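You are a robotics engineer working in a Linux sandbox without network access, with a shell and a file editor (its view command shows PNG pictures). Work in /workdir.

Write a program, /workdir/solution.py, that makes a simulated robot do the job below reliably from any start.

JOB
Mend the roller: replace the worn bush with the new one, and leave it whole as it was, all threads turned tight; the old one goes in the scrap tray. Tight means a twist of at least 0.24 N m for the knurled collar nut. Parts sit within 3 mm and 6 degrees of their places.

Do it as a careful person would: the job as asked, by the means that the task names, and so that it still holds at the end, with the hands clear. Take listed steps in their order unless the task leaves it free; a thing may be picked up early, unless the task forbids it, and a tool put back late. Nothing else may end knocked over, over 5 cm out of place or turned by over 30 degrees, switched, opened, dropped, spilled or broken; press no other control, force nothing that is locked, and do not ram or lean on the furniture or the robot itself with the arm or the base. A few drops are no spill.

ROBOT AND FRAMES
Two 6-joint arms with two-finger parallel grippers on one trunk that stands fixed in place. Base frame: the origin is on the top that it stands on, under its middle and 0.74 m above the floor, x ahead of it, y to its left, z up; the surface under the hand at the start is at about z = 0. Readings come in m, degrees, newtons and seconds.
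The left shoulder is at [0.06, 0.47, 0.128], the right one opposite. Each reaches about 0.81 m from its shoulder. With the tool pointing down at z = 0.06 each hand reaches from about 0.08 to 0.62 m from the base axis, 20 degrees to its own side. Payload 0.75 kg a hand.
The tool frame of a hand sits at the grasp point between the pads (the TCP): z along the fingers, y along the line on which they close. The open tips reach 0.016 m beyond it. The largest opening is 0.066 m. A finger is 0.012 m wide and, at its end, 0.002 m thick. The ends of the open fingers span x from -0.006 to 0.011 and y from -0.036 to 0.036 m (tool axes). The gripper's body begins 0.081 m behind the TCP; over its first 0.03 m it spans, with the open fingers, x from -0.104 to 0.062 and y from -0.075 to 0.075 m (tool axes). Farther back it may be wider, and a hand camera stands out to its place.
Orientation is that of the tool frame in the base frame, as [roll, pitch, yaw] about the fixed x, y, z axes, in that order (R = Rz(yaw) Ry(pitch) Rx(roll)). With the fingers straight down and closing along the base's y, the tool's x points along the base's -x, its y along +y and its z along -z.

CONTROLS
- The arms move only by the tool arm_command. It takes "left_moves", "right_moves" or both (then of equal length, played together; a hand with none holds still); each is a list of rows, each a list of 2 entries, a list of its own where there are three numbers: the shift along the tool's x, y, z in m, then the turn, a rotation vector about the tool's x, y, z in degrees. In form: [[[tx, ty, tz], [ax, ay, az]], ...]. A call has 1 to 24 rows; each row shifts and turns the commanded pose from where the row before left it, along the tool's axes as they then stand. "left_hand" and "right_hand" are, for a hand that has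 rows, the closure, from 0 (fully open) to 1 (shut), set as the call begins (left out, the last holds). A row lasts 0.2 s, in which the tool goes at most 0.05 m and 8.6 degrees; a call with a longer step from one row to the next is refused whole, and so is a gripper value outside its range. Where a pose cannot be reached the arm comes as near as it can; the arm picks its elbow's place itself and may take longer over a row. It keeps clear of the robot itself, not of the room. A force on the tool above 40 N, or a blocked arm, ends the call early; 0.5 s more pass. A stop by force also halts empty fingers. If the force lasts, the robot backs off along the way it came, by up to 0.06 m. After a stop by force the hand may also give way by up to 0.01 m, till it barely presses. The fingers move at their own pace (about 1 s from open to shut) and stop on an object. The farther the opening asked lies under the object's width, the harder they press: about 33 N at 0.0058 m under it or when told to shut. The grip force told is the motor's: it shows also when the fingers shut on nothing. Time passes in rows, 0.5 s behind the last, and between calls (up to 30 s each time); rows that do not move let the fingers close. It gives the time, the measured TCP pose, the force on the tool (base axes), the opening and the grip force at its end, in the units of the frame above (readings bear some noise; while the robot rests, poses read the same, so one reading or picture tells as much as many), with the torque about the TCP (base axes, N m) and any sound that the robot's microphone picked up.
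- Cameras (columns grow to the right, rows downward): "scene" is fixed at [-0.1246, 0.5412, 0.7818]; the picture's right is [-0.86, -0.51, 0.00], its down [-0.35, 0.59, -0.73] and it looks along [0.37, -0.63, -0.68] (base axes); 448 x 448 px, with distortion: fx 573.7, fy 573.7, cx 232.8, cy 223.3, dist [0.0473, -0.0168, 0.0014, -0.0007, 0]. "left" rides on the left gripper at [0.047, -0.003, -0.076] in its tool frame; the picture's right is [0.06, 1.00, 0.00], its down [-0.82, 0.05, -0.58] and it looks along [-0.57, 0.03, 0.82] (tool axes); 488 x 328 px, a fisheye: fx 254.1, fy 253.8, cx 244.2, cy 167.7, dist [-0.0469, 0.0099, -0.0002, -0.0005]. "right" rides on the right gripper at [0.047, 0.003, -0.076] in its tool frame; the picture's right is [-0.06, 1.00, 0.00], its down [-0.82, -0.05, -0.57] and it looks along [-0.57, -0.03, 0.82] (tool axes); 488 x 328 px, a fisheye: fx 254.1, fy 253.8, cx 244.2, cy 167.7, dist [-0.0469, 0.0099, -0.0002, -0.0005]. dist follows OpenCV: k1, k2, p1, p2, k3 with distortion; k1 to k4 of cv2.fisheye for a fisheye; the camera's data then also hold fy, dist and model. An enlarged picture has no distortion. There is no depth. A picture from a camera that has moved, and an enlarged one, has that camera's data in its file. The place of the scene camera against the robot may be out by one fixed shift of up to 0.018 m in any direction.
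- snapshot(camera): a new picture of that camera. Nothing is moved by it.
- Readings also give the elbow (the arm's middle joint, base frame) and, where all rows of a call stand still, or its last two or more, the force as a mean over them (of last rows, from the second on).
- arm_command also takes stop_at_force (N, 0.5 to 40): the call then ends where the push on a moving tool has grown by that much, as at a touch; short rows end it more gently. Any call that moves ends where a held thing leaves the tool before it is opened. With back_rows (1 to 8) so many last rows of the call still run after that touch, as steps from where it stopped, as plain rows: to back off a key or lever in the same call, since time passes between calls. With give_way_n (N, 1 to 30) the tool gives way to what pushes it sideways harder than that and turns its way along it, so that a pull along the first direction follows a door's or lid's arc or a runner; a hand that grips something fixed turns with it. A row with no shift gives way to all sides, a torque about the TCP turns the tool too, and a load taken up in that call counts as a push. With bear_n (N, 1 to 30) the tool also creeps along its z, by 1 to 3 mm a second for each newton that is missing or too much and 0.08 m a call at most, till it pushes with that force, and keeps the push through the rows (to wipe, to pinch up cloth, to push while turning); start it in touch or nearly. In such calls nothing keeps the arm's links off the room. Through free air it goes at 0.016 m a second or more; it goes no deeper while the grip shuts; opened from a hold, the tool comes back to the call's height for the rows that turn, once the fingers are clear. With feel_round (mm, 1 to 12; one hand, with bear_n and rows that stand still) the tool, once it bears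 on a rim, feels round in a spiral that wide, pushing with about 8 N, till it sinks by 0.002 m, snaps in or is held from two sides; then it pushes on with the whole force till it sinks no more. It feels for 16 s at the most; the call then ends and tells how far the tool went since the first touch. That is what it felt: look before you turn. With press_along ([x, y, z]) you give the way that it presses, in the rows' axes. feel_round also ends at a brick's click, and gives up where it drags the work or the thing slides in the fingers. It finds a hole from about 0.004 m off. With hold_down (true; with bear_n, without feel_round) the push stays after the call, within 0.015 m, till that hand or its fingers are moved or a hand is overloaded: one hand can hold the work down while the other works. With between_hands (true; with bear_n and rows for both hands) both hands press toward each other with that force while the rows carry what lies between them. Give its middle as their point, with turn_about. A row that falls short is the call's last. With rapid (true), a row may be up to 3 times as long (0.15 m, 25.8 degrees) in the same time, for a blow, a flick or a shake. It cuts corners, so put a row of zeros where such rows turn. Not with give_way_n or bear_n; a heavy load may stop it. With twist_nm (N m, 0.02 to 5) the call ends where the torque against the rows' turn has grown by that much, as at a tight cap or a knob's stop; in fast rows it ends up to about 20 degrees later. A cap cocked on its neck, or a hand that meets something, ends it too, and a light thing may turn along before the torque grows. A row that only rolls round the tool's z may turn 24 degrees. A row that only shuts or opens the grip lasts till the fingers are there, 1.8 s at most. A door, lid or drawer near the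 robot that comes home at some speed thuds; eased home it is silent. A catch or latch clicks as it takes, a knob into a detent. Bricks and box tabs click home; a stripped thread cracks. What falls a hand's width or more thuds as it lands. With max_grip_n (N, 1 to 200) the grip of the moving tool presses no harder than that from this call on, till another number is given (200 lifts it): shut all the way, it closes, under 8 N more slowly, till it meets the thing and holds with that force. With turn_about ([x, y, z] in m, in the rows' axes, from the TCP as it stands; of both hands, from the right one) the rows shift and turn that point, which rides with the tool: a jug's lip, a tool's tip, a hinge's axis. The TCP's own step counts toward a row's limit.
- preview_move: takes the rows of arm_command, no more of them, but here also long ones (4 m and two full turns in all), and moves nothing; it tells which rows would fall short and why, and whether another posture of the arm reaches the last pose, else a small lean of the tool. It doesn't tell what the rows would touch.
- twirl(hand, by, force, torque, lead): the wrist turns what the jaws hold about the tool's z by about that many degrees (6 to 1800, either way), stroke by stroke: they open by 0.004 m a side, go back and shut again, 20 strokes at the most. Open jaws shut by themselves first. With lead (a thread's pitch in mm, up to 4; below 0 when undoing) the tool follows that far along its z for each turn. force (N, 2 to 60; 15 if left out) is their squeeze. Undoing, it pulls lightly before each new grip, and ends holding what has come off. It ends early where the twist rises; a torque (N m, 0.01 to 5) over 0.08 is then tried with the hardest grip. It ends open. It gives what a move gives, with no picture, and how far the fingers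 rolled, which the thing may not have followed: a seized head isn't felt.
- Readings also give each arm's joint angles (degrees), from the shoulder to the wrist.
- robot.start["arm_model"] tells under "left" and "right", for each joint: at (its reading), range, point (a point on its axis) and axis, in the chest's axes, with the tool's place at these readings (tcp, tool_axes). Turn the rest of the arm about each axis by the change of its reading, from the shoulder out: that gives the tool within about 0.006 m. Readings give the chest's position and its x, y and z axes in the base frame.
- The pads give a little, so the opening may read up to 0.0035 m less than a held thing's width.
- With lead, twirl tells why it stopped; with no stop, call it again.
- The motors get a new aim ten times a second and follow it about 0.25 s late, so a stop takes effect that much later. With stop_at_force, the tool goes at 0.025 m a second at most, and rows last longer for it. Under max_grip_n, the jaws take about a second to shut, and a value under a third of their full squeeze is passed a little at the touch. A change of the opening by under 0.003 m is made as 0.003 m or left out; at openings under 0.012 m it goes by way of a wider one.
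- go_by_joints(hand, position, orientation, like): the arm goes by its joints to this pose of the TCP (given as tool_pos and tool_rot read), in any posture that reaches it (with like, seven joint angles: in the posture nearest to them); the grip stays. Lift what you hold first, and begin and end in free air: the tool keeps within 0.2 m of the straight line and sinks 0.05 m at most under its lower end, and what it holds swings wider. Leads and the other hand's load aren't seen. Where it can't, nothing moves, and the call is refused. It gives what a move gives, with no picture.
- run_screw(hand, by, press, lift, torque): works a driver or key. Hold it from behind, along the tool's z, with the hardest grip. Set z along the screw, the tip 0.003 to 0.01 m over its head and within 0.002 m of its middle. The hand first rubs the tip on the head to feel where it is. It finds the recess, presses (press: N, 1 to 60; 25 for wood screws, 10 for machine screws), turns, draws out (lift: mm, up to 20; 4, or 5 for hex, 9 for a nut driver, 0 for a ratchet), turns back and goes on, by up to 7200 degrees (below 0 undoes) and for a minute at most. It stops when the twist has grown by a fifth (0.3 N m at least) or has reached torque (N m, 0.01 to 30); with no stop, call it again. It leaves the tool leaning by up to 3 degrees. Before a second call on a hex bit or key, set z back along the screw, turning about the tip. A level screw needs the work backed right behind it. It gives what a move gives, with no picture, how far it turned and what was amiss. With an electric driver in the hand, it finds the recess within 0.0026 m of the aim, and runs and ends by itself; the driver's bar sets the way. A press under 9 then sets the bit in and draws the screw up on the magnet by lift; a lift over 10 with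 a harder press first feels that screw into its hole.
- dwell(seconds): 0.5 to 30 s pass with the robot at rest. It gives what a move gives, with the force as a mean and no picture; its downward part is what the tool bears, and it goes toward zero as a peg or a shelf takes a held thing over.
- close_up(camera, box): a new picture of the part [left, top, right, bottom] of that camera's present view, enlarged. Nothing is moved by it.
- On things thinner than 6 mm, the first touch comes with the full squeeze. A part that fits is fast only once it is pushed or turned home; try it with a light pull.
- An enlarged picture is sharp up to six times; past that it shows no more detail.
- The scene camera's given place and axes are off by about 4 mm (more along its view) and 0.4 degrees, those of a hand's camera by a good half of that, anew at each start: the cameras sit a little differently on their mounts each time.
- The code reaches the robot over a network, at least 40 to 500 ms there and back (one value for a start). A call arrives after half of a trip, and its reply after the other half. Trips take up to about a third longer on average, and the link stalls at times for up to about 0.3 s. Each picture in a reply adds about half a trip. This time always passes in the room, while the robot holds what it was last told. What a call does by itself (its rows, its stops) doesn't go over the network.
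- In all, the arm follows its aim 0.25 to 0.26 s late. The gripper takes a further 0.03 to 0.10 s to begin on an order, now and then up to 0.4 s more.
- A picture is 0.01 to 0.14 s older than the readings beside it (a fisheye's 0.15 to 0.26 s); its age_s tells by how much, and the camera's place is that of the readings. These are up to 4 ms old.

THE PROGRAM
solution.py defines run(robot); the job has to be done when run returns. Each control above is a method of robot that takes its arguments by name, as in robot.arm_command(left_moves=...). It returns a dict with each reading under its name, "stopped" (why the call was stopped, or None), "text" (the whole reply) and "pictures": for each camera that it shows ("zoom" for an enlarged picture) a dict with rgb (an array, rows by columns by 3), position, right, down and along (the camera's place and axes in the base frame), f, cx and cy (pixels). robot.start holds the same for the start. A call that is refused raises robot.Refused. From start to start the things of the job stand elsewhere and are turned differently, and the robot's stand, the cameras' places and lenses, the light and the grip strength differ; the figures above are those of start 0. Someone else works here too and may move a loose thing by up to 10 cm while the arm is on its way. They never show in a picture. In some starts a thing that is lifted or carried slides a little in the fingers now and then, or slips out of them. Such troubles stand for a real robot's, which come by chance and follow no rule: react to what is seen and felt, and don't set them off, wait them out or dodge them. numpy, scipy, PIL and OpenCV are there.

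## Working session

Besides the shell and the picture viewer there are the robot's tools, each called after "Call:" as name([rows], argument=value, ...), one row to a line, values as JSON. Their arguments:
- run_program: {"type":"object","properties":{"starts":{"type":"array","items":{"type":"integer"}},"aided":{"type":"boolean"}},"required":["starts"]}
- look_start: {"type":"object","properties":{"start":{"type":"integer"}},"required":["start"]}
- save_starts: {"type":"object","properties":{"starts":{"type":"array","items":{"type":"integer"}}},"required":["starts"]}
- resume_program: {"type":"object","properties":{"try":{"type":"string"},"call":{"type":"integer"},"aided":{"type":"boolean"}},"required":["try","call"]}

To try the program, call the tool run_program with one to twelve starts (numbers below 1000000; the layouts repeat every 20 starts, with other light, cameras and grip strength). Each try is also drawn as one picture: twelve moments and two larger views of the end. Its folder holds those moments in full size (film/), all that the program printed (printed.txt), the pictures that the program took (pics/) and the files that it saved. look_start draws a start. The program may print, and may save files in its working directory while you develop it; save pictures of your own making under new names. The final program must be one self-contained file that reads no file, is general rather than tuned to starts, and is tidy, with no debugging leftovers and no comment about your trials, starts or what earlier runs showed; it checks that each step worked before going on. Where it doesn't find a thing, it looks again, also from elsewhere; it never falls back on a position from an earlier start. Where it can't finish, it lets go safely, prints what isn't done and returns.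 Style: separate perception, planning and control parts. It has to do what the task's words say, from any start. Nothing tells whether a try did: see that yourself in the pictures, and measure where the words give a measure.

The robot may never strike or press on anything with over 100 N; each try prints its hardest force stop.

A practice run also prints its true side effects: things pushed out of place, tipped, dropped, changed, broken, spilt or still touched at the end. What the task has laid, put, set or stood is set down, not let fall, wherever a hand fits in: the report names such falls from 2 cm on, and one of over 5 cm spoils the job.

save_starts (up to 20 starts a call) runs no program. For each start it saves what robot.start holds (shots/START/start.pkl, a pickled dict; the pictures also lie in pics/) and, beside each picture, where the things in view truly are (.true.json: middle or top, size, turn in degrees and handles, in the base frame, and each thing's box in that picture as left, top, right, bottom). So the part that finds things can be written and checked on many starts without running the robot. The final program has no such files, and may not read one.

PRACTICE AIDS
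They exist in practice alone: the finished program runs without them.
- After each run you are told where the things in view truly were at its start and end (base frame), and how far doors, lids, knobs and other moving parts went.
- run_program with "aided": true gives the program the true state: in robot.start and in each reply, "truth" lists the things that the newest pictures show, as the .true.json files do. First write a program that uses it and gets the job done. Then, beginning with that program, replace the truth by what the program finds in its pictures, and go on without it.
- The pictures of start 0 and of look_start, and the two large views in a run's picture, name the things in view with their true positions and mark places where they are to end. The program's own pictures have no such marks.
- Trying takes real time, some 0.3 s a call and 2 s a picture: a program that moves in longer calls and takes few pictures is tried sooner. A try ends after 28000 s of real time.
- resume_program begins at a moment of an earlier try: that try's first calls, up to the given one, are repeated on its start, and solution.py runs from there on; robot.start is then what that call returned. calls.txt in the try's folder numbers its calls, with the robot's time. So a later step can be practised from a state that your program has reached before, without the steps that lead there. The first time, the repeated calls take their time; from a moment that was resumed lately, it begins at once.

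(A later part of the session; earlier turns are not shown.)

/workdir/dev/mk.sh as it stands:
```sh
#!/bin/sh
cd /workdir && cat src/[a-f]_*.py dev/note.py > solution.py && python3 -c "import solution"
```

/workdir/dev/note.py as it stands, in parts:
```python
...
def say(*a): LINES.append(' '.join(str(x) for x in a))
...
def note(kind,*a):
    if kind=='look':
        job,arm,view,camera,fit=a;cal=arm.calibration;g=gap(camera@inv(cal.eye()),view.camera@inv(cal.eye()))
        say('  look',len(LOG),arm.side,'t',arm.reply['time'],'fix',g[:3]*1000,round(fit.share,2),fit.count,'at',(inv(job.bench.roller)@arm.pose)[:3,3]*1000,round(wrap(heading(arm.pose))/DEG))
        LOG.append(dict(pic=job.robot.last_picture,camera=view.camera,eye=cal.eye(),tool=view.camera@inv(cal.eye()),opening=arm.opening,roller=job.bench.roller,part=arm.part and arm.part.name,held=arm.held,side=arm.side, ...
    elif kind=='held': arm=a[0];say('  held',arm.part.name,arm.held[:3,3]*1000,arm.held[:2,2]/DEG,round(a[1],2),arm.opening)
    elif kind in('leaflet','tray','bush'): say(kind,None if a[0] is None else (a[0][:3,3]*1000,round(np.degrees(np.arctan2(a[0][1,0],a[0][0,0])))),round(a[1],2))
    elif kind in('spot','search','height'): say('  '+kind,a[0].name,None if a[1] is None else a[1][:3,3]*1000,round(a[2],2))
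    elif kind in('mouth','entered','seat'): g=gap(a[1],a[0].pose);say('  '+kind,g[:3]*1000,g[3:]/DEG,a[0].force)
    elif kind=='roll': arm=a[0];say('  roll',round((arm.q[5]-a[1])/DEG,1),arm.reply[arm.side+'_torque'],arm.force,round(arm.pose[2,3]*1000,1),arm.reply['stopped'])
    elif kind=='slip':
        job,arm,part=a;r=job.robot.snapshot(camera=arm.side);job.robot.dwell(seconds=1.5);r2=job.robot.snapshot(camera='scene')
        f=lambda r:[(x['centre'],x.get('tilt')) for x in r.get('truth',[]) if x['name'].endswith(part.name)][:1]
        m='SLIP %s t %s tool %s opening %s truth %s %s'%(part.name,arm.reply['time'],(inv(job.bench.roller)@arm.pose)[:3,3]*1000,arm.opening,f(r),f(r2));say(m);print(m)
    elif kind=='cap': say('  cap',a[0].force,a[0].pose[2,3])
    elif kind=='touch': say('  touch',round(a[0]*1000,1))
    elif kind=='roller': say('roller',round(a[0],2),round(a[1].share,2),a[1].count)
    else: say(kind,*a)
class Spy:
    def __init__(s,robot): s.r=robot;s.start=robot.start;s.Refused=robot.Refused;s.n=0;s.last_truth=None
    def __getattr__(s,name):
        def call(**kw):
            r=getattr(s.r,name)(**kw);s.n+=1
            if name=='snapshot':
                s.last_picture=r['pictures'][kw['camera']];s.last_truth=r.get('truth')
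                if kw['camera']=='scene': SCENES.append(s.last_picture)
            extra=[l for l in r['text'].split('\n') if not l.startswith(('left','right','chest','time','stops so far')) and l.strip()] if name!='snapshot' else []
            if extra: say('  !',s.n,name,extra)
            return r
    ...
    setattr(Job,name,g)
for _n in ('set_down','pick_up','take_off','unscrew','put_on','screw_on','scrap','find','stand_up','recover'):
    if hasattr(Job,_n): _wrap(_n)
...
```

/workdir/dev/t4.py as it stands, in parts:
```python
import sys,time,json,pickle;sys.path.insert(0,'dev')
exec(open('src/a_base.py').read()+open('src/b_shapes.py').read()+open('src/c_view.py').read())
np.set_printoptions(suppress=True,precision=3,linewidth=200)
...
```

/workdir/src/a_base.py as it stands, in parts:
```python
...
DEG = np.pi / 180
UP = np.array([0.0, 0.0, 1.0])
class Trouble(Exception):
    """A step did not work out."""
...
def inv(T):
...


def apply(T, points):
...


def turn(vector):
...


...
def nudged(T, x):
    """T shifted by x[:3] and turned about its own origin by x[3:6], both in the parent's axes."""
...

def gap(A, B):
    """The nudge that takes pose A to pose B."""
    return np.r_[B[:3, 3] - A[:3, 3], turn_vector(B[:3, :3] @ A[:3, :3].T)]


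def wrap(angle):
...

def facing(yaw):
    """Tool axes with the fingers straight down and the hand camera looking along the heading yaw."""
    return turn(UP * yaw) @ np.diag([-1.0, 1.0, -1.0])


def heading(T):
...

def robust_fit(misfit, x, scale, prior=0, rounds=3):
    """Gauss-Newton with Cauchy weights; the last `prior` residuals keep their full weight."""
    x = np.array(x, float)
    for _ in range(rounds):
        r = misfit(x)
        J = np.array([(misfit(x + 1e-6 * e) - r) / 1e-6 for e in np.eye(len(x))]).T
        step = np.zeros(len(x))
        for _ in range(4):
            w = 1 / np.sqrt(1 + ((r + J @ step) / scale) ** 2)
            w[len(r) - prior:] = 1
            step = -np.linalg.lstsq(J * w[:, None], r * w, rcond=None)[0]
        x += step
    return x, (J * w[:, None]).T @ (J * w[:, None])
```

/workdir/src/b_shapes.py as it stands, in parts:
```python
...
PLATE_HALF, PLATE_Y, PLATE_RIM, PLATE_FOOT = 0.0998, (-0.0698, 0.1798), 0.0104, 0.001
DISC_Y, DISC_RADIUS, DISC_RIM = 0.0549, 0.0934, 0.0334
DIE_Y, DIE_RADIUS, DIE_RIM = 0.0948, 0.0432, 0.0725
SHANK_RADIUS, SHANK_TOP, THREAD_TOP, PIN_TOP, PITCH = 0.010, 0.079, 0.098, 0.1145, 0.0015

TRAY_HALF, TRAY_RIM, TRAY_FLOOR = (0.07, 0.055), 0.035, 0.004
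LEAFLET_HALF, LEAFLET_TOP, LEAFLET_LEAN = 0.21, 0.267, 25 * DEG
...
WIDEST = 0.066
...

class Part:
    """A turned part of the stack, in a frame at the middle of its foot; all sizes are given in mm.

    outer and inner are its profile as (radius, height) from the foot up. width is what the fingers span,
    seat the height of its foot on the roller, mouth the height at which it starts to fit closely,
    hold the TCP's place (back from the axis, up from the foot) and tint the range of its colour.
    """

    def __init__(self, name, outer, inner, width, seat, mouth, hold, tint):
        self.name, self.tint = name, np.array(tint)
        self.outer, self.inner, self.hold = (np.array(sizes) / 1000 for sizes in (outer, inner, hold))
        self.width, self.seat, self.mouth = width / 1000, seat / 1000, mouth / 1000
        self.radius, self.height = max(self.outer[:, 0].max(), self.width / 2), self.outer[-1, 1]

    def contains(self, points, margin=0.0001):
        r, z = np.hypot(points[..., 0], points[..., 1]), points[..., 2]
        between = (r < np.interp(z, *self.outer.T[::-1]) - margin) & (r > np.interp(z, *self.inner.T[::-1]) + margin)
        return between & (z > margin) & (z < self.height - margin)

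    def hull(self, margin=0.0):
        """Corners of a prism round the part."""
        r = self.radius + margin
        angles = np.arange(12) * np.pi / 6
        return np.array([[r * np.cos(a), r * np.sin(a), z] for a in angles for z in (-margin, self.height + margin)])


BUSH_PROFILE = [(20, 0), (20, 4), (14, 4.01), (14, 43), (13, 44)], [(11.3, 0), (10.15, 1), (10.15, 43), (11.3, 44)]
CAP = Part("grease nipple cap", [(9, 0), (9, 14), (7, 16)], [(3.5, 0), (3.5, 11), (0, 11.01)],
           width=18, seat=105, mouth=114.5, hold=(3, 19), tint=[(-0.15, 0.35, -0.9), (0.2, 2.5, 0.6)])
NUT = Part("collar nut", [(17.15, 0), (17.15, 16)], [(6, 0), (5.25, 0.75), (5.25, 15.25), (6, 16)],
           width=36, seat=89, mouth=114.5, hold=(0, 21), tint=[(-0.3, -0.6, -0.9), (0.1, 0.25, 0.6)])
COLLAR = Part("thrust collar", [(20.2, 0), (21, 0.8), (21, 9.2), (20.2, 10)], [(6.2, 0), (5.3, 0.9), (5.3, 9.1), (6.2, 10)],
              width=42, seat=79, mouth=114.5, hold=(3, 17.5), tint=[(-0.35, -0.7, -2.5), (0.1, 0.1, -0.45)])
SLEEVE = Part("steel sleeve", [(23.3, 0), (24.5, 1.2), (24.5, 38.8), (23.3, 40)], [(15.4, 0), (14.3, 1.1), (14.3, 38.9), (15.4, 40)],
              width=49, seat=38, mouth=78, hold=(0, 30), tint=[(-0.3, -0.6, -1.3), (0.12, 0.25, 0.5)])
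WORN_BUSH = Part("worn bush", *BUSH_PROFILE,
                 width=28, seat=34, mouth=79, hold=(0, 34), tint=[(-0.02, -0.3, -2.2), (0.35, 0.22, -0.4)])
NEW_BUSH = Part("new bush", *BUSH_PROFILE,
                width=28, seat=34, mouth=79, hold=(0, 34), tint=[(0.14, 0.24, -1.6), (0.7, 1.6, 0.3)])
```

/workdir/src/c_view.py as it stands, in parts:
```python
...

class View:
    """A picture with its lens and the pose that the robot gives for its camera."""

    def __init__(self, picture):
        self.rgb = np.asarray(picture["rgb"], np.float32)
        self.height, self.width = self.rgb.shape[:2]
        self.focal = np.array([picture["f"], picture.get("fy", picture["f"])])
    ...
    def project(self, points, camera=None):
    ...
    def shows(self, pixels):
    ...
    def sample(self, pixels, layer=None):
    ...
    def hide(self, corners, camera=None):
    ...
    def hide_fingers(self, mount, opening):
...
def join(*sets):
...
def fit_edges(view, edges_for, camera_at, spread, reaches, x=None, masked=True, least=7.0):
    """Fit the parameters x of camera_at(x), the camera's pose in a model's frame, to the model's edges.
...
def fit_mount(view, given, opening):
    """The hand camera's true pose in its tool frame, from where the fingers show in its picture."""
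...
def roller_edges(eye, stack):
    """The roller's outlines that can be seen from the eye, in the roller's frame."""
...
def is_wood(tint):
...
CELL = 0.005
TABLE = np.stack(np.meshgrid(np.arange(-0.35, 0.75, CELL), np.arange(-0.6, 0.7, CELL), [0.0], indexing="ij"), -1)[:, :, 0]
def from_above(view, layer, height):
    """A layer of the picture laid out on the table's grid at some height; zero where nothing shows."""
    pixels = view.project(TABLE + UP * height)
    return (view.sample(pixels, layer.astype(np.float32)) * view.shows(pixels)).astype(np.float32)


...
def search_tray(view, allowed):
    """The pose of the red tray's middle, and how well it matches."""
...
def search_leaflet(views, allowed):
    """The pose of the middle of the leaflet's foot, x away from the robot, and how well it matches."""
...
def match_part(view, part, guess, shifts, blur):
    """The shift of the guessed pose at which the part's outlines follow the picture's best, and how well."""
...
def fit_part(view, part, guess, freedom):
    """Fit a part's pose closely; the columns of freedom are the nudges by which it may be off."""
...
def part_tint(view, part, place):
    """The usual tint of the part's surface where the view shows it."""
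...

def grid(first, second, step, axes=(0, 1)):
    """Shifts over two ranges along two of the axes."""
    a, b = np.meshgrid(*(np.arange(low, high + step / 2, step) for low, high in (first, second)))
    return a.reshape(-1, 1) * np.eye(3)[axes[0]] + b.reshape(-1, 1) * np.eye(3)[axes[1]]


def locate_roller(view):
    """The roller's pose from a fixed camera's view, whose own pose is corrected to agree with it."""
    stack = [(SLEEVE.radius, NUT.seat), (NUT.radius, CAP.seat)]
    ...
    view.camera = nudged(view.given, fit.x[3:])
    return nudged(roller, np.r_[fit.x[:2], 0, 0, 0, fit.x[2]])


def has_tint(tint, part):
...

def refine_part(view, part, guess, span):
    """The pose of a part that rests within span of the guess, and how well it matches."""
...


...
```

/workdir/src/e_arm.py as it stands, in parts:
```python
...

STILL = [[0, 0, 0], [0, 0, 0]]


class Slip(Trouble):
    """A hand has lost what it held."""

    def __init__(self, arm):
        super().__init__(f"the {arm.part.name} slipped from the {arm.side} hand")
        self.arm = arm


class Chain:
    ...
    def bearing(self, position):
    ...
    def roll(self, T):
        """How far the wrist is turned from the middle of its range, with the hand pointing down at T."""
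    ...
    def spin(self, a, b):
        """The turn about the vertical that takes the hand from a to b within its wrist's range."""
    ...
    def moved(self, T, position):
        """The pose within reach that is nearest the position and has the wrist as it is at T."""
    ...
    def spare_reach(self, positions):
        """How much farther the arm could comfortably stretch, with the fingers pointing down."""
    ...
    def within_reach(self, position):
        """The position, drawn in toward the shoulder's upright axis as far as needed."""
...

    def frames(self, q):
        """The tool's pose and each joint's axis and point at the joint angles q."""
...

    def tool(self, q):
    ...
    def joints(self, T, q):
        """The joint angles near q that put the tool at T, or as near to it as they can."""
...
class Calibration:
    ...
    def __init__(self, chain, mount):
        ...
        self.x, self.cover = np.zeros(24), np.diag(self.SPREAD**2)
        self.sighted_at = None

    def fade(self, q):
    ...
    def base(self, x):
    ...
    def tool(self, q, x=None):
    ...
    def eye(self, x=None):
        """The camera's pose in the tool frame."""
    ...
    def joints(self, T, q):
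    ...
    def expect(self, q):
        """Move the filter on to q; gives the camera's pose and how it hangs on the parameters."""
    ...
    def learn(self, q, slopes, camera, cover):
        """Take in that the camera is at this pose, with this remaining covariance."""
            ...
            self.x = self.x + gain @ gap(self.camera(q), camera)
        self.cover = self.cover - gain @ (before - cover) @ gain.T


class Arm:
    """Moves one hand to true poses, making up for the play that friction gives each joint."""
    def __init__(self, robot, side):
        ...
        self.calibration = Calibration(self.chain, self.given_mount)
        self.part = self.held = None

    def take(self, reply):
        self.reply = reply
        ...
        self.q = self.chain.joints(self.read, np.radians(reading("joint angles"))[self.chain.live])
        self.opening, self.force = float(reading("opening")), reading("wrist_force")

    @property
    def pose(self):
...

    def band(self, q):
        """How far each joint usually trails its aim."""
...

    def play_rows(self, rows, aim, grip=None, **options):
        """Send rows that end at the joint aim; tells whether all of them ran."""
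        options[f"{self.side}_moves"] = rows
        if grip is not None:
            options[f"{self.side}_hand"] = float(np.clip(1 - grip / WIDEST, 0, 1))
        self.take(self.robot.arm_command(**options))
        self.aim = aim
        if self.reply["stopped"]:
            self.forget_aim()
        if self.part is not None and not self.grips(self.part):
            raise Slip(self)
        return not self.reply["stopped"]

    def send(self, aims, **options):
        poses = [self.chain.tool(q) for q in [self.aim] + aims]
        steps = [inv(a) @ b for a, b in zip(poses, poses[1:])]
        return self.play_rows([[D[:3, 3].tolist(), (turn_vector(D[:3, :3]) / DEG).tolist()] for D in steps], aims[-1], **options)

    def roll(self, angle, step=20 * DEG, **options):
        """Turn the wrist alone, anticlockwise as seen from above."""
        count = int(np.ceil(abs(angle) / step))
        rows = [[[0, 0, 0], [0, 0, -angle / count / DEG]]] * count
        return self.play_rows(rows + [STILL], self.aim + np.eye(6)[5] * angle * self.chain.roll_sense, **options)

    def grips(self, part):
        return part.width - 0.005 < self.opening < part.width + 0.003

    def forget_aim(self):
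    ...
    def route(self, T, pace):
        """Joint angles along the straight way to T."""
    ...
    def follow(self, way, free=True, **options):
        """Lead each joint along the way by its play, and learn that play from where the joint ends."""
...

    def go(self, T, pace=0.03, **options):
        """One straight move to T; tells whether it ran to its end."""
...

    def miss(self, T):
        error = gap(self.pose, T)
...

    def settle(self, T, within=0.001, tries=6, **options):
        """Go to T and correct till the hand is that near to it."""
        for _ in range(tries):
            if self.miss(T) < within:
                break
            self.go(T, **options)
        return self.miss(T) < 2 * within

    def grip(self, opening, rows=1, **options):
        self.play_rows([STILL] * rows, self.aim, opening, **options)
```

```bash
cd /workdir && cp -r src dev/src_v1 && python3 - <<'EOF'
def sub(f,a,b,n=1):
    s=open(f).read(); assert s.count(a)>=1,(f,a); open(f,'w').write(s.replace(a,b,n))
def cut(f,a,b,new):
    s=open(f).read(); i=s.index(a); j=s.index(b,i) if b else len(s); open(f,'w').write(s[:i]+new+s[j:])
A='src/a_base.py';B='src/b_shapes.py';C='src/c_view.py';E='src/e_arm.py';D='src/d_plan.py'
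sub(A,'''def gap(A, B):''','''def raised(T, by):
    return pose(p=UP * by) @ T


def lean(T):
    """The sine of the angle between a pose's z axis and the vertical."""
    return np.hypot(*T[:2, 2])


def distance(a, b):
    """How far apart points are as seen from above."""
    return np.linalg.norm((a - b)[..., :2], axis=-1)


def gap(A, B):''')
sub(A,'''def facing(yaw):
    """Tool axes with the fingers straight down and the hand camera looking along the heading yaw."""
    return turn(UP * yaw) @ np.diag([-1.0, 1.0, -1.0])
''','''def facing(yaw, tilt=0.0):
    """Tool axes with the fingers down, the camera looking along the heading yaw and the hand tilted that way."""
    return turn(UP * yaw) @ np.diag([-1.0, 1.0, -1.0]) @ turn([0, tilt, 0])
''')
sub(A,'''def robust_fit(''','''def grid(first, second, step, axes=(0, 1)):
    """Shifts over two ranges along two of the axes."""
    a, b = np.meshgrid(*(np.arange(low, high + step / 2, step) for low, high in (first, second)))
    return a.reshape(-1, 1) * np.eye(3)[axes[0]] + b.reshape(-1, 1) * np.eye(3)[axes[1]]


def robust_fit(''')
cut(C,'def grid(first','def locate_roller','')
cut(B,'class Part:','BUSH_PROFILE =','''class Part:
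    """A turned part of the stack, in a frame at the middle of its foot; all sizes are given in mm.

    outer and inner are its profile as (radius, height) from the foot up. width is what the fingers span,
    seat the height of its foot on the roller, mouth the height at which it starts to fit closely,
    hold the TCP's place (back from the axis, up from the foot) and tint the range of its colour.
    """

    def __init__(self, name, outer, inner, width, seat, mouth, hold, tint):
        self.name, self.tint = name, np.array(tint)
        self.outer, self.inner, self.hold = (np.array(sizes) / 1000 for sizes in (outer, inner, hold))
        self.width, self.seat, self.mouth = width / 1000, seat / 1000, mouth / 1000
        self.radius, self.height = max(self.outer[:, 0].max(), self.width / 2), self.outer[-1, 1]
        self.reversible = self.outer[0, 0] == self.outer[-1, 0]
        self.lying = np.pi / 2 + np.arctan2(self.radius - self.width / 2, self.height)

    def contains(self, points, margin=0.0001):
        r, z = np.hypot(points[..., 0], points[..., 1]), points[..., 2]
        between = (r < np.interp(z, *self.outer.T[::-1]) - margin) & (r > np.interp(z, *self.inner.T[::-1]) + margin)
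        return between & (z > margin) & (z < self.height - margin)

    def hull(self, margin=0.0):
        """Corners of a prism round the part."""
        r = self.radius + margin
        angles = np.arange(12) * np.pi / 6
        return np.array([[r * np.cos(a), r * np.sin(a), z] for a in angles for z in (-margin, self.height + margin)])

    def middle(self, place):
        return apply(place, UP * self.height / 2)

    def extent(self, place):
        """The heights of its lowest and its highest point."""
        axis, bulge = place[2, 3] + self.outer[:, 1] * place[2, 2], self.outer[:, 0] * lean(place)
        return (axis - bulge).min(), (axis + bulge).max()

    def resting(self, spot, R):
        """Its pose when it is turned by R and rests on the spot."""
        place = pose(R, spot - R @ UP * self.height / 2)
        return raised(place, spot[2] - self.extent(place)[0])

    def toppled(self):
        """The ways in which it can come to rest other than upright."""
        yaws = np.arange(0, 180 if self.reversible else 360, 15) * DEG
        on_its_side = [turn(UP * yaw) @ turn([0, self.lying, 0]) for yaw in yaws]
        return on_its_side if self.reversible else on_its_side + [turn([0, np.pi, 0])]

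    def turned_up(self, place, up):
        """The same pose, told from the other end if both are alike and its axis points away from up."""
        flip = self.reversible and place[:3, 2] @ up < 0
        return place @ pose(turn([np.pi, 0, 0]), UP * self.height) if flip else place


''')
sub(B,'''tint=[(0.14, 0.24, -1.6), (0.7, 1.6, 0.3)])
''','''tint=[(0.14, 0.24, -1.6), (0.7, 1.6, 0.3)])
AS_FOUND = [WORN_BUSH, SLEEVE, COLLAR, NUT, CAP]
MENDED = [NEW_BUSH, SLEEVE, COLLAR, NUT, CAP]
''')
sub(B,'DIE_Y, DIE_RADIUS, DIE_RIM = 0.0948, 0.0432, 0.0725\n','DIE_Y, DIE_RADIUS, DIE_RIM = 0.0948, 0.0432, 0.0725\nPLATE_TOP, DISC_TOP, DIE_TOP = 0.012, 0.034, 0.074\n')
# perception
sub(C,'pixels = view.project(TABLE + UP * height)','pixels = view.project(TABLE + np.multiply.outer(height, UP))')
cut(C,'def refine_part(',None,'''def refine_part(view, part, guess, span, step=0.0015):
    """The pose of a part that rests within span of the guess, and how well its outlines match."""
    place = match_part(view, part, guess, grid((-span, span), (-span, span), step), 1.2)[0]
    return fit_part(view, part, place, np.diag([0.002, 0.002, 0.0005, 0, 0, 6 * DEG * lean(guess)])[:, [0, 1, 2, 5]])


def recognise(view, part, guess, span):
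    """Like refine_part, but the match counts half unless the colour is the part's too."""
    place, score = refine_part(view, part, guess, span)
    return place, score * (1.0 if has_tint(part_tint(view, part, place), part) else 0.5)


def best_match(matches):
    return max(matches, key=lambda match: match[1], default=(None, 0.0))


def search_part(view, part, bench, fallen=False):
    """Search the whole view for a part that stands on the table or, if it has fallen, rests anywhere and anyhow."""
    ground = bench.ground(TABLE)
    alike = from_above(view, has_tint(view.tints, part) & ~is_wood(view.tints), ground + part.height / 2)
    blobs = cv2.GaussianBlur(alike, (0, 0), 0.6 * part.radius / CELL) - cv2.GaussianBlur(alike, (0, 0), 1.8 * part.radius / CELL)
    surface = TABLE + np.multiply.outer(ground, UP)
    vacant = bench.room(surface + UP * 0.008, [part, "tray"]) > 0.003
    peaks = (blobs == cv2.dilate(blobs, np.ones((7, 7)))) & (blobs > 0.03) & vacant
    spots = surface[peaks][np.argsort(-blobs[peaks])[:6]]
    found = best_match(recognise(view, part, pose(p=spot), 0.018) for spot in spots)
    if found[1] > SURE or not fallen:
        return found
    tiles = (vacant & (ground > 0) & view.shows(view.project(surface)))[::6, ::6]
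    shifts = grid((-0.018, 0.018), (-0.018, 0.018), 0.003)
    rough = [match_part(view, part, part.resting(spot, R), shifts, 2.0)
             for spot in np.vstack([spots, surface[::6, ::6][tiles]]) for R in [np.eye(3)] + part.toppled()]
    likely = [place for place, _ in sorted(rough, key=lambda match: -match[1])[:12]]
    grounded = [part.resting(bench.on_ground(part.middle(place)), place[:3, :3]) for place in likely]
    return best_match([found] + [recognise(view, part, place, 0.006) for place in grounded])


def find_on_pin(view, part, roller, lowest, highest):
    """The pose of a part whose foot is between two heights on the pin, and how well it matches."""
    return match_part(view, part, raised(roller, lowest), grid((0, 0), (0, highest - lowest), 0.0005, (0, 2)), 1.0)


def measure_held(view, part, guess):
    """A held part's pose in the tool frame, where it may have slid or swung between the fingers."""
    matches = []
    for slide, swing in ((0.006, 12), (0.014, 32)):
        shifts = grid((-slide, slide), (-slide, slide + 0.006), 0.001, (0, 2))
        rough = [match_part(view, part, nudged(guess, np.r_[0, 0, 0, 0, tilt * DEG, 0]), shifts, 1.2) for tilt in range(-swing, swing + 1, 4)]
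        best = max(rough, key=lambda match: match[1] - 8 * np.linalg.norm(gap(guess, match[0]) * [1, 1, 1, 0.02, 0.02, 0]))[0]
        matches.append(fit_part(view, part, best, np.diag([0.002, 0.001, 0.002, 0.3 * DEG, 3 * DEG, 0.3 * DEG])))
        if matches[-1][1] > CLEAR:
            break
    return best_match(matches)


def is_bare(view, spot, radius):
    """Whether the view shows nothing but the table's wood round a spot."""
    shifts = grid((-radius, radius), (-radius, radius), 0.003)
    pixels = view.project(spot + shifts[np.linalg.norm(shifts, axis=1) < radius])
    return np.mean(view.shows(pixels) & ~is_wood(view.sample(pixels, view.tints))) < 0.2
''')
sub(C,'class View:','''CLEAR, SURE = 0.42, 0.6  # how well a part's outlines must match for it to count as seen, and as beyond doubt


class View:''')
# control
cut(E,'    def send(self, aims','    def roll(self, angle','''    def send(self, aims, **options):
        """Pass through these joint aims, in rows and calls no longer than the robot takes."""
        step = lambda a, b: gap(np.eye(4), inv(self.chain.tool(a)) @ self.chain.tool(b))
        stops = [self.aim]
        for a, b in zip([self.aim] + aims, aims):
            count = int(np.linalg.norm(step(a, b).reshape(2, 3) / [[0.045], [8 * DEG]], axis=1).max()) + 1
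            stops += [a + (b - a) * k / count for k in range(1, count + 1)]
        rows = [(step(a, b).reshape(2, 3) / [[1], [DEG]]).tolist() for a, b in zip(stops, stops[1:])]
        return all(self.play_rows(rows[i:i + 24], stops[i + len(rows[i:i + 24])], **options) for i in range(0, len(rows), 24))

''')
sub(E,'''        self.take(self.robot.arm_command(**options))
        self.aim = aim
''','''        try:
            self.take(self.robot.arm_command(**options))
        except self.robot.Refused as refusal:
            raise Trouble(f"a move of the {self.side} arm was refused: {refusal}") from refusal
        self.aim = aim
        self.sounds += str(self.reply.get("heard", ""))
''')
sub(E,'''        if self.part is not None and not self.grips(self.part):
            raise Slip(self)
''','''        if self.part is not None and ("left the tool" in str(self.reply["stopped"]) or not self.grips(self.part)):
            part, self.part = self.part, None
            raise Slip(self, part)
''')
sub(E,'''    def __init__(self, arm):
        super().__init__(f"the {arm.part.name} slipped from the {arm.side} hand")
        self.arm = arm
''','''    def __init__(self, arm, part):
        super().__init__(f"the {part.name} slipped from the {arm.side} hand")
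        self.part, self.near = part, (arm.pose[:3, 3] + arm.came_from) / 2
''')
sub(E,'''        options[f"{self.side}_moves"] = rows
''','''        options[f"{self.side}_moves"], self.came_from = rows, self.pose[:3, 3]
''')
sub(E,'''        self.part = self.held = None
''','''        self.part = self.held = None
        self.came_from, self.sounds = self.pose[:3, 3], ""
''')
sub(E,'part.width - 0.005 < self.opening < part.width + 0.003','part.width - 0.005 < self.opening < 2 * part.radius + 0.003')
cut(E,'    def go(self, T','    def miss(','''    def go(self, T, pace=0.03, free=True, **options):
        """One straight move to T. Unless it is meant to be free of contact, it tells whether it ran to its end."""
        for _ in range(8):
            way = self.route(T, pace)
            if not self.chain.allows(way[-1]):
                raise Trouble(f"a pose is out of the {self.side} arm's range")
            ran = self.follow(way[:20], free, **options)
            if free and not ran:
                raise Trouble(f"the {self.side} arm was stopped: {self.reply['stopped']}")
            if self.miss(self.calibration.tool(way[:20][-1])) > 0.06 and ran:
                self.forget_aim()
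                raise Trouble(f"the {self.side} arm did not follow")
            if len(way) <= 20 or not ran:
                break
        return ran

''')
cut(E,'    def settle(self',None,'''    def settle(self, T, within=0.001, tries=6, **options):
        """Go to T and correct till the hand is that near to it."""
        for _ in range(tries):
            if self.miss(T) < within:
                break
            self.go(T, **options)
        if self.miss(T) > within + 0.006:
            raise Trouble(f"something is in the way of the {self.side} hand")

    def touch_down(self, T, deepest):
        """Lower the hand toward T, and past it if need be, till what it holds stands on something."""
        self.go(raised(T, 0.005), pace=0.006, free=False)
        unloaded = self.force[2]
        for depth in np.arange(0.002, deepest + 0.006, 0.003):
            before = self.pose[2, 3]
            ran = self.go(raised(T, -depth), pace=0.002, free=False)
            pressing = self.pose[2, 3] - T[2, 3] + depth > 0.0055 or self.force[2] > unloaded + 5
            if ran and pressing and before - self.pose[2, 3] < 0.001:
                return
        raise Trouble(f"the {self.part.name} finds nothing to stand on")

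    def grip(self, opening):
        """Open or shut the fingers, and stop pressing on anything."""
        self.send([self.q], grip=opening)
''')
sub(E,'''    def frames(self, q):''','''    def allows(self, q, margin=0.0):
        return np.all((q > self.limits[:, 0] + margin) & (q < self.limits[:, 1] - margin))

    def reaches(self, T):
        """Whether the hand gets to T with the joints well within their ranges and the wrist well bent."""
        if lean(T) < 0.1:
            return abs(self.roll(T)) <= MOST_ROLL
        swing = self.bearing(T[:3, 3]) * self.axes[0, 2]
        q = self.joints(T, np.array([swing, 20 * DEG, 90 * DEG, 0, 70 * DEG, self.roll(T) * self.roll_sense]))
        return np.abs(gap(self.tool(q), T)).max() < 1e-4 and self.allows(q, 12 * DEG) and q[2] > 25 * DEG and q[4] > 25 * DEG

    def frames(self, q):''')
sub(E,'STILL = [[0, 0, 0], [0, 0, 0]]\n','STILL = [[0, 0, 0], [0, 0, 0]]\nMOST_ROLL = 157 * DEG\n')
EOF
cat > src/d_plan.py <<'EOF'


# ---------------------------------------------------------------------------------------------
# Planning
# ---------------------------------------------------------------------------------------------

HOVER = 0.055
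TILTS = (-55 * DEG, 40 * DEG)  # how far the hand can tilt, back and forth, with its fingers at the table


def from_cylinder(points, centre, radius, top):
    return np.maximum(distance(points, centre) - radius, points[..., 2] - top)


def from_box(points, frame, half, top):
    local = apply(inv(frame), points)
    return np.maximum(np.max(np.abs(local[..., :2]) - half, -1), local[..., 2] - top)


def from_rod(points, a, b, radius):
    along = np.clip((points - a) @ (b - a) / ((b - a) @ (b - a)), 0, 1)
    return np.linalg.norm(points - a - along[..., None] * (b - a), axis=-1) - radius


def hand_points(opening):
    """Points over the outside of the fingers and the gripper's body, in the tool frame."""
    fingers = [(x, 500 * opening + y, z) for xs, ys, z in (((-2, 9), (1, 3), 16), ((-7, 12), (1, 11), 0), ((-14, 16), (3, 20), -20),
                                                           ((-22, 22), (5, 42), -45)) for x in xs for y in ys]
    body = [(x, y, z) for z in (-81, -111, -150) for x, y in ((-104, 0), (-104, 30), (-75, 50), (-45, 75), (0, 75), (40, 75),
                                                              (55, 45), (66, 15), (0, 0), (-50, 0), (0, 40), (40, 0))]
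    half = np.array(fingers + body) / 1000
    return np.vstack([half, half * [1, -1, 1]])


def opening_for(part):
    return min(part.width + 0.024, WIDEST)


def between(a, b, t, spin):
    """The pose a share t of the way from a to b, turning by spin about the vertical."""
    rest = gap(pose(turn(UP * spin) @ a[:3, :3], a[:3, 3]), b)
    return nudged(pose(turn(UP * spin * t) @ a[:3, :3], a[:3, 3]), rest * t)


def upright(T):
    """The same pose of the tool, but with the fingers straight down."""
    return pose(facing(heading(T)), T[:3, 3])


def above(T, height):
    """The tool's pose, raised so that its lowest point is no lower than the height."""
    return raised(T, max(0.0, height - apply(T, hand_points(WIDEST))[:, 2].min()))


def holding(part, place, yaw, tilt=0.0):
    """The tool's pose for gripping a part that rests at this pose."""
    if tilt == 0 and place[2, 2] > 0.9:
        return pose(facing(yaw), place[:3, 3]) @ pose(p=[-part.hold[0], 0, -part.hold[1]])
    waist = apply(place, UP * max(part.height / 2, part.hold[1] - 0.006))
    return above(pose(facing(yaw, tilt), waist) @ pose(p=[-0.003, 0, -0.006]), part.extent(place)[0] + 0.0025)


def righting(part, held):
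    """The tilt of the hand that has the held part upright."""
    x, _, z = part.turned_up(held, -UP)[:3, 2]
    return np.arctan2(x, -z)


def setting_tilt(part, held):
    """The tilt of the hand for setting a held part down: upright if that can be done and matters, else as it will rest."""
    tilts = wrap(righting(part, held) + np.array([0, part.lying, -part.lying, np.pi]))
    if part is WORN_BUSH:
        return min(tilts, key=abs)
    return np.clip(next(tilt for tilt in tilts if TILTS[0] - 14 * DEG < tilt < TILTS[1] + 14 * DEG), *TILTS)


def setting(part, held, spot, yaw):
    """The tool's pose that has the held part resting on the spot."""
    R = facing(yaw, setting_tilt(part, held))
    return part.resting(spot, R @ held[:3, :3]) @ inv(held)


def threading(part, held, foot, yaw):
    """The tool's pose that has the held part truly upright, with its foot there."""
    held = part.turned_up(held, -UP)
    R = facing(yaw) @ turn(np.cross(held[:3, 2], -UP))
    return pose(R, foot - R @ held[:3, 3])


class Bench:
    """What rests where on the table and on the roller's pin, and the room that is left between."""

    def __init__(self, roller, shoulders):
        self.roller, self.shoulders = roller, shoulders
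        self.stack = {part: raised(roller, part.seat) for part in AS_FOUND}
        self.places = {}
        self.tray = self.leaflet = None
        self.mast = np.zeros(3)
        self.unusable = []

    def on_pin(self, height):
        return self.roller[:3, 3] + UP * height

    def stack_solids(self):
        return [(SHANK_RADIUS, SHANK_TOP), (0.005, PIN_TOP)] + [(part.radius, part.extent(place)[1]) for part, place in self.stack.items()]

    def in_tray(self, point):
        return self.tray is not None and from_box(point, self.tray, TRAY_HALF, TRAY_RIM) < 0

    def ground(self, points):
        """The height of the surface under each point."""
        flat, disc, die = points * [1, 1, 0], apply(self.roller, [0, DISC_Y, 0]), apply(self.roller, [0, DIE_Y, 0])
        on_plate = from_box(flat, pose(self.roller[:3, :3], disc), (PLATE_HALF, PLATE_Y[1] - DISC_Y), 1) < 0
        return np.select([distance(flat, die) < DIE_RADIUS, distance(flat, disc) < DISC_RADIUS, on_plate, self.in_tray(flat)],
                         [DIE_TOP, DISC_TOP, PLATE_TOP, TRAY_FLOOR], 0.0)

    def on_ground(self, point):
        return np.array([*point[:2], self.ground(point)])

    def from_roller(self, points):
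        return np.min([from_box(points, self.roller @ pose(p=[0, DISC_Y, 0]), (PLATE_HALF, PLATE_Y[1] - DISC_Y), PLATE_TOP),
                       from_cylinder(points, apply(self.roller, [0, DISC_Y, 0]), DISC_RADIUS, DISC_TOP),
                       from_cylinder(points, apply(self.roller, [0, DIE_Y, 0]), DIE_RADIUS, DIE_TOP),
                       from_cylinder(points, apply(self.roller, [0, DIE_Y, 0]), 0.012, DIE_TOP + 0.009)], 0)

    def from_robot(self, points):
        knee = self.mast + [-0.03, 0, 0.18]
        gaps = [from_cylinder(points, self.mast, 0.058, 0.05), from_cylinder(points, self.mast, 0.046, 0.115),
                from_rod(points, self.mast + [-0.01, 0, 0.1], knee, 0.027), from_rod(points, knee, knee + [-0.3, 0, 0.17], 0.03)]
        for shoulder in self.shoulders:
            gaps += [from_cylinder(points, shoulder, 0.115, 0.03), from_cylinder(points, shoulder, 0.065, 0.2),
                     from_box(points, pose(p=shoulder * [1, 1, 0] - [0.12, 0, 0]), (0.1, 0.06), 0.07)]
        return np.min(gaps, 0)

    def from_leaflet(self, points):
        if self.leaflet is None:
            return np.ones(points.shape[:-1])
        x, y, z = np.moveaxis(apply(inv(self.leaflet), points), -1, 0)
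        face = z * np.sin(LEAFLET_LEAN) - x * np.cos(LEAFLET_LEAN) - 0.008
        return np.max([face, np.abs(y) - LEAFLET_HALF - 0.015, z - LEAFLET_TOP, x - 0.22], 0)

    def room(self, points, ignore=()):
        """How far each point is from the nearest thing, leaving out the parts, "pin" or "tray" named."""
        gaps = [self.from_roller(points), self.from_robot(points), self.from_leaflet(points)]
        gaps += [from_cylinder(points, part.middle(place), np.hypot(part.radius, part.height / 2 * lean(place)), part.extent(place)[1])
                 for part, place in self.places.items() if part not in ignore]
        if "pin" not in ignore:
            gaps += [from_cylinder(points, self.roller[:3, 3], *solid) for solid in self.stack_solids()]
        if self.tray is not None and "tray" not in ignore:
            walls = from_box(points, self.tray, np.add(TRAY_HALF, 0.005), TRAY_RIM)
            gaps.append(np.maximum(walls, -from_box(points, self.tray, np.subtract(TRAY_HALF, 0.008), 1)))
        return np.min(gaps, 0)

    def clearance(self, poses, points, ignore=()):
        """The least room round points that ride with the tool, for each pose."""
        poses = np.array(poses)
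        return self.room(np.einsum("nij,mj->nmi", poses[:, :3, :3], points) + poses[:, None, :3, 3], ignore).min(1)

    def best_pose(self, chain, poses, costs, opening, ignore):
        """Of these poses, the cheapest that the hand can come down to with room to spare, and that room."""
        there, *over = (self.clearance([raised(T, z) for T in poses], hand_points(opening), ignore) for z in (0, 0.012, 0.035, 0.06))
        room = np.where(there < 0, there - 0.01, np.minimum(np.min(over, 0), there + 0.008))
        for i in np.argsort(costs - np.minimum(room, 0.015)):
            if chain.reaches(poses[i]) and chain.reaches(upright(raised(poses[i], HOVER))):
                return poses[i], room[i]
        return None, -np.inf

    def best_heading(self, chain, tool_at, opening, ignore, liked=0.0):
        """The pose tool_at(yaw) with room to spare whose heading is nearest the liked one, and that room."""
        turns = np.arange(-180, 180, 15) * DEG
        return self.best_pose(chain, [tool_at(liked + angle) for angle in turns], 0.002 * np.abs(turns), opening, ignore)

    def grasp(self, chain, part):
        """How to take a loose part; one that has toppled is taken at a tilt that lets the hand stand it up."""
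        place = self.places[part]
        yaws = np.arange(-180, 180, 15) * DEG if lean(place) < 0.5 else np.arctan2(*place[1::-1, 2]) + np.array([0, np.pi])
        poses, costs = [], []
        for tilt in np.array([0, -15, 15, -30, 30, 40, -45, -55]) * DEG:
            for yaw in yaws:
                poses.append(holding(part, place, yaw, tilt))
                needed = 0.0 if part is WORN_BUSH else righting(part, inv(poses[-1]) @ place)
                beyond = max(needed - TILTS[1], TILTS[0] - needed, 0)
                costs.append(0.001 * abs(wrap(yaw)) + 0.02 * abs(tilt) * (place[2, 2] > 0.9 or part is WORN_BUSH) + 0.015 * beyond
                             + 0.0 * tilt)
        grasp, room = self.best_pose(chain, poses, np.array(costs), opening_for(part), [part])
        if room < -0.016:
            raise Trouble(f"the hand has no room to take the {part.name}")
        return grasp

    def free_spots(self, part, chains, near, avoid=(), wanted=0.05):
        """Spots for a part that each of the arms reaches, those with the wanted room and near a point first."""
        spots = TABLE[::2, ::2].reshape(-1, 3)
        room = np.where(self.ground(spots) > 0, 0, self.room(spots, [part]))
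        for other in [place[:3, 3] for p, place in self.places.items() if p is not part] + self.unusable + list(avoid):
            room = np.minimum(room, distance(spots, other) - 0.035)
        cost = distance(spots, near) + 8 * np.maximum(wanted - room, 0)
        cost += 4 * np.maximum(0.09 - self.from_robot(spots), 0) + 4 * np.maximum(0.1 - self.from_leaflet(spots), 0)
        usable = (room > part.radius + 0.008) & (apply(inv(self.roller), spots)[:, 0] > -0.32)
        for chain in chains:
            usable &= (chain.spare_reach(spots + UP * 0.09) > 0) & (distance(spots, chain.shoulder) > 0.19)
        return spots[usable][np.argsort(cost[usable])]

    def parking(self, chain, part, held, taker, near, avoid=()):
        """The spot and the heading at which an arm is to set a held part down for the taker to take it up again."""
        plain = abs(righting(part, held)) < 20 * DEG or part is WORN_BUSH
        for spot in self.free_spots(part, [chain, taker], near, avoid, 0.05 if plain else 0.09)[:400:1 if plain else 4]:
            liked = 0.0 if plain else chain.bearing(spot) + np.pi / 2
            T, room = self.best_heading(chain, lambda yaw: setting(part, held, spot, yaw), WIDEST, [part], liked)
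            if room > 0.01 and self.best_heading(taker, lambda yaw: holding(part, pose(p=spot), yaw), WIDEST, [part])[1] > 0.01:
                return spot, heading(T)
        raise Trouble(f"there is no room to set the {part.name} down")

    def lookout(self, chain, target, yaw, height, points, aside=0.0):
        """A pose with room round it from which the hand's camera sees the target, that far to one side."""
        yaw = chain.bearing(target) + np.clip(wrap(yaw - chain.bearing(target)), -135 * DEG, 135 * DEG)
        spots = target * [1, 1, 0] + grid((-0.21, 0.21), (-0.21, 0.21), 0.03) @ turn(-UP * yaw) + UP * height
        spots = np.array([chain.within_reach(spot) for spot in spots])
        poses = [pose(facing(yaw), spot) for spot in spots]
        ahead, left, _ = ((spots - target) @ turn(UP * yaw)).T
        cost = np.hypot(2 * ahead, np.abs(left) - aside) + 30 * np.maximum(0.025 - self.clearance(poses, points), 0)
        cost += 10 * (distance(spots, chain.shoulder) < 0.2) + 10 * ~np.array([chain.reaches(T) for T in poses])
        return poses[np.argmin(cost + 0.05 * distance(spots, chain.shoulder))]

    def way(self, chain, start, goal, points):
        """Poses by which the hand, with these points riding on it, gets from start to goal with room to spare."""
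        def cost(stops):
            samples = [between(a, b, t, chain.spin(a, b)) for a, b in zip([start] + stops, stops) for t in np.linspace(0, 1, 10)]
            steps = np.linalg.norm(np.diff([T[:3, 3] for T in samples], axis=0), axis=1) + 0.002
            room = np.minimum(self.clearance(samples, points), [apply(T, points)[:, 2].min() - 0.025 for T in samples])
            room = np.minimum(room, [distance(T[:3, 3], chain.shoulder) - 0.14 for T in samples])
            return np.sum(steps * (1 + (np.maximum(0.025 - room[1:], 0) / 0.005) ** 2))

        options = [[goal]]
        for height in (0.1, 0.14, 0.17, 0.2, 0.25, 0.31):
            first, last = (chain.moved(T, [*T[:2, 3], max(height, T[2, 3])]) for T in (start, goal))
            options.append([first, last, goal])
            options += [[first, chain.moved(T, [x, (start[1, 3] + goal[1, 3]) / 2, height]), last, goal]
                        for x in (0.16, 0.22) for T in (start, goal)]
        return min(options, key=cost)

    def stroke(self, chain):
        """The widest range of headings through which the hand can turn the nut."""
        yaws = np.arange(-155, 156, 10) * DEG + chain.bearing(self.roller[:3, 3])
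        poses = [holding(NUT, raised(self.roller, NUT.seat), yaw) for yaw in yaws]
        room = self.clearance(poses, hand_points(NUT.width + 0.016), ["pin"])
        runs = [(i, j) for i in range(len(yaws)) for j in range(i + 6, min(i + 25, len(yaws)))]
        i, j = max(runs, key=lambda run: min(room[run[0]:run[1] + 1].min(), 0.02) + 0.0005 * (run[1] - run[0])
                   + 1e-5 * np.cos(yaws[run[1]]))
        return yaws[i], yaws[j]
EOF
python3 - <<'EOF'
f='/workdir/src/d_plan.py';s=open(f).read()
s=s.replace('''                costs.append(0.001 * abs(wrap(yaw)) + 0.02 * abs(tilt) * (place[2, 2] > 0.9 or part is WORN_BUSH) + 0.015 * beyond
                             + 0.0 * tilt)
''','''                costs.append(0.001 * abs(wrap(yaw)) + (0.02 if stays else 0.002) * abs(tilt) + 0.015 * beyond)
''').replace("needed = 0.0 if part is WORN_BUSH else","needed = 0.0 if stays else").replace("        poses, costs = [], []\n","        stays = place[2, 2] > 0.9 or part is WORN_BUSH\n        poses, costs = [], []\n")
open(f,'w').write(s)
EOF
cat > src/f_job.py <<'EOF'


# ---------------------------------------------------------------------------------------------
# Handling: seeing, planning and moving put together
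# ---------------------------------------------------------------------------------------------

class Handler:
    """Looks about the bench, and takes loose parts up and sets them down."""

    def __init__(self, robot):
        self.robot = robot
        self.left, self.right = self.arms = [Arm(robot, side) for side in ("left", "right")]
        self.bench = self.scene_camera = None
        self.lost = {}
        self.fallen = set()

    # Looking

    def picture(self, camera):
        return View(self.robot.snapshot(camera=camera)["pictures"][camera])

    def look(self, arm):
        """A picture from the hand; the roller in it sharpens the arm's calibration, and a held part is measured."""
        view, calibration = self.picture(arm.side), arm.calibration
        q = arm.chain.joints(view.given @ inv(arm.given_mount), arm.q)
        first = calibration.sighted_at is None
        if first:
            calibration.mount = fit_mount(view, arm.given_mount, arm.opening)[0]
        view.camera = calibration.eye()
        view.hide_fingers(view.camera, arm.opening)
        clear = view.clear.copy()
        if arm.part is not None:
            held, score = measure_held(view, arm.part, arm.held)
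            arm.held = held if score > 0.8 * CLEAR else arm.held
            note("held", arm, score)
            view.hide(apply(arm.held, arm.part.hull(0.002)))
        camera, slopes = calibration.expect(q)
        freedom = np.linalg.cholesky(slopes @ calibration.cover @ slopes.T)
        solids = self.bench.stack_solids()
        fit = fit_edges(view, lambda eye: roller_edges(eye, solids), lambda x: inv(self.bench.roller) @ nudged(camera, freedom @ x),
                        np.ones(6), (12, 8, 5, 3, 2) if calibration.sightings else (30, 20, 14, 8, 5, 3, 2))
        if fit.share > 0.45 and fit.count > 25:
            calibration.learn(q, slopes, nudged(camera, freedom @ fit.x), freedom @ np.linalg.inv(fit.weight) @ freedom.T)
        view.camera, view.clear = calibration.camera(q), clear
        note("look", self, arm, view, camera, fit)
        return view

    def look_at(self, arm, target, yaw, height, aside=0.0):
        self.travel(arm, self.bench.lookout(arm.chain, target, yaw, height, arm.points(), aside))
        return self.look(arm)

    def overview(self):
        """The fixed camera's picture, with both arms out of its way."""
        for arm in self.arms:
            self.rest(arm)
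        view = self.picture("scene")
        view.camera = self.scene_camera
        return view

    def views_round(self, near):
        """Views from more and more places, beginning over the point where something was last known to be."""
        arm = self.arm_for(near, self.left)
        self.wake(arm)
        for yaw in (0, 110, -110):
            yield self.look_at(arm, near, yaw * DEG, 0.17)
        yield self.overview()
        for spot in sorted(grid((-0.15, 0.45), (-0.33, 0.33), 0.15) * [1, 1.1, 0] + [0, 0.03, 0], key=lambda p: distance(p, near)):
            if self.bench.from_leaflet(spot) > 0:
                arm = self.arm_for(spot, self.left if spot[1] > -0.05 else self.right)
                self.wake(arm)
                yield self.look_at(arm, spot, 0.0, 0.2)

    def wake(self, arm):
        """Let an arm that has hardly seen the roller learn where its hand is; gives the views that it took."""
        stands = [(-0.04, 0.3, 45), (0, 0.24, -60), (0, 0.22, 0), (-0.06, 0.19, 90), (0.03, 0.26, 20), (-0.03, 0.24, -30)]
        views, side = [], np.sign(arm.chain.shoulder[1])
        for ahead, height, yaw in stands:
            if arm.calibration.sightings >= 4:
                return views
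            views.append(self.look_at(arm, self.bench.on_pin(0) + [ahead, 0.04 * side, 0], -side * yaw * DEG, height))
        if arm.calibration.sightings < 2:
            raise Trouble(f"the {arm.side} hand's camera does not make out the roller")
        return views

    def survey(self):
        """Find the roller, and what else stands on the table."""
        for arm in self.arms:
            arm.go(pose(facing(0), arm.chain.within_reach(np.array([*arm.pose[:2, 3], max(0.31, arm.pose[2, 3])]))))
        for back in (0.0, 0.1, 0.2):
            for arm in self.arms:
                arm.go(arm.chain.moved(arm.rest_pose, arm.rest_pose[:3, 3] + [-back, np.sign(arm.rest_pose[1, 3]) * 1.5 * back, 0]))
            scene = self.picture("scene")
            roller, share = locate_roller(scene)
            if share > 0.4:
                break
        else:
            raise Trouble("the roller is not in sight")
        self.scene_camera = scene.camera
        self.bench = bench = Bench(roller, [arm.chain.shoulder for arm in self.arms])
        views = [scene] + self.wake(self.left)
        bench.mast = apply(self.left.calibration.base(self.left.calibration.x), np.zeros(3)) * [1, 1, 0]
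        leaflet, score = search_leaflet(views, (bench.from_roller(TABLE) > 0.01) & (TABLE[..., 0] > 0.1))
        note("leaflet", leaflet, score)
        if score > 0.3:
            bench.leaflet = leaflet
        if not self.spot_tray(views):
            self.find_tray(bench.on_pin(0) * [1, -1, 0])
        place, score = best_match(search_part(view, NEW_BUSH, bench) for view in views)
        note("bush", place, score)
        if score > CLEAR:
            bench.places[NEW_BUSH] = place
        else:
            self.lost[NEW_BUSH] = bench.on_pin(0) - [0, 0.15, 0]

    def spot_tray(self, views):
        """Note where the tray is, if one of the views shows it."""
        bench = self.bench
        free = (bench.from_roller(TABLE) > 0.01) & (bench.from_leaflet(TABLE) > 0.02)
        tray, score = best_match(search_tray(view, free) for view in views)
        note("tray", tray, score)
        if score > 0.45:
            bench.tray = tray
        return score > 0.45

    def find_tray(self, near):
        if not any(self.spot_tray([view]) for view in self.views_round(near)):
            raise Trouble("the scrap tray is nowhere in sight")

    def spot(self, view, part):
        """Look for a loose part where it should be, and round about; tells whether it is still there."""
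        bench = self.bench
        expected = bench.places.pop(part)
        place, score = refine_part(view, part, expected, 0.015)
        note("spot", part, place, score)
        if score < CLEAR:
            place, score = search_part(view, part, bench, part in self.fallen)
            note("search", part, place, score)
        if score < CLEAR:
            self.lost[part] = part.middle(expected)
            return False
        bench.places[part] = part.turned_up(place, UP)
        return distance(part.middle(place), part.middle(expected)) < 0.012

    # Moving about

    def arm_for(self, point, liked):
        """The liked arm if it reaches there, or else the one that reaches best."""
        spare = lambda arm: arm.chain.spare_reach(point * [1, 1, 0] + UP * 0.09)
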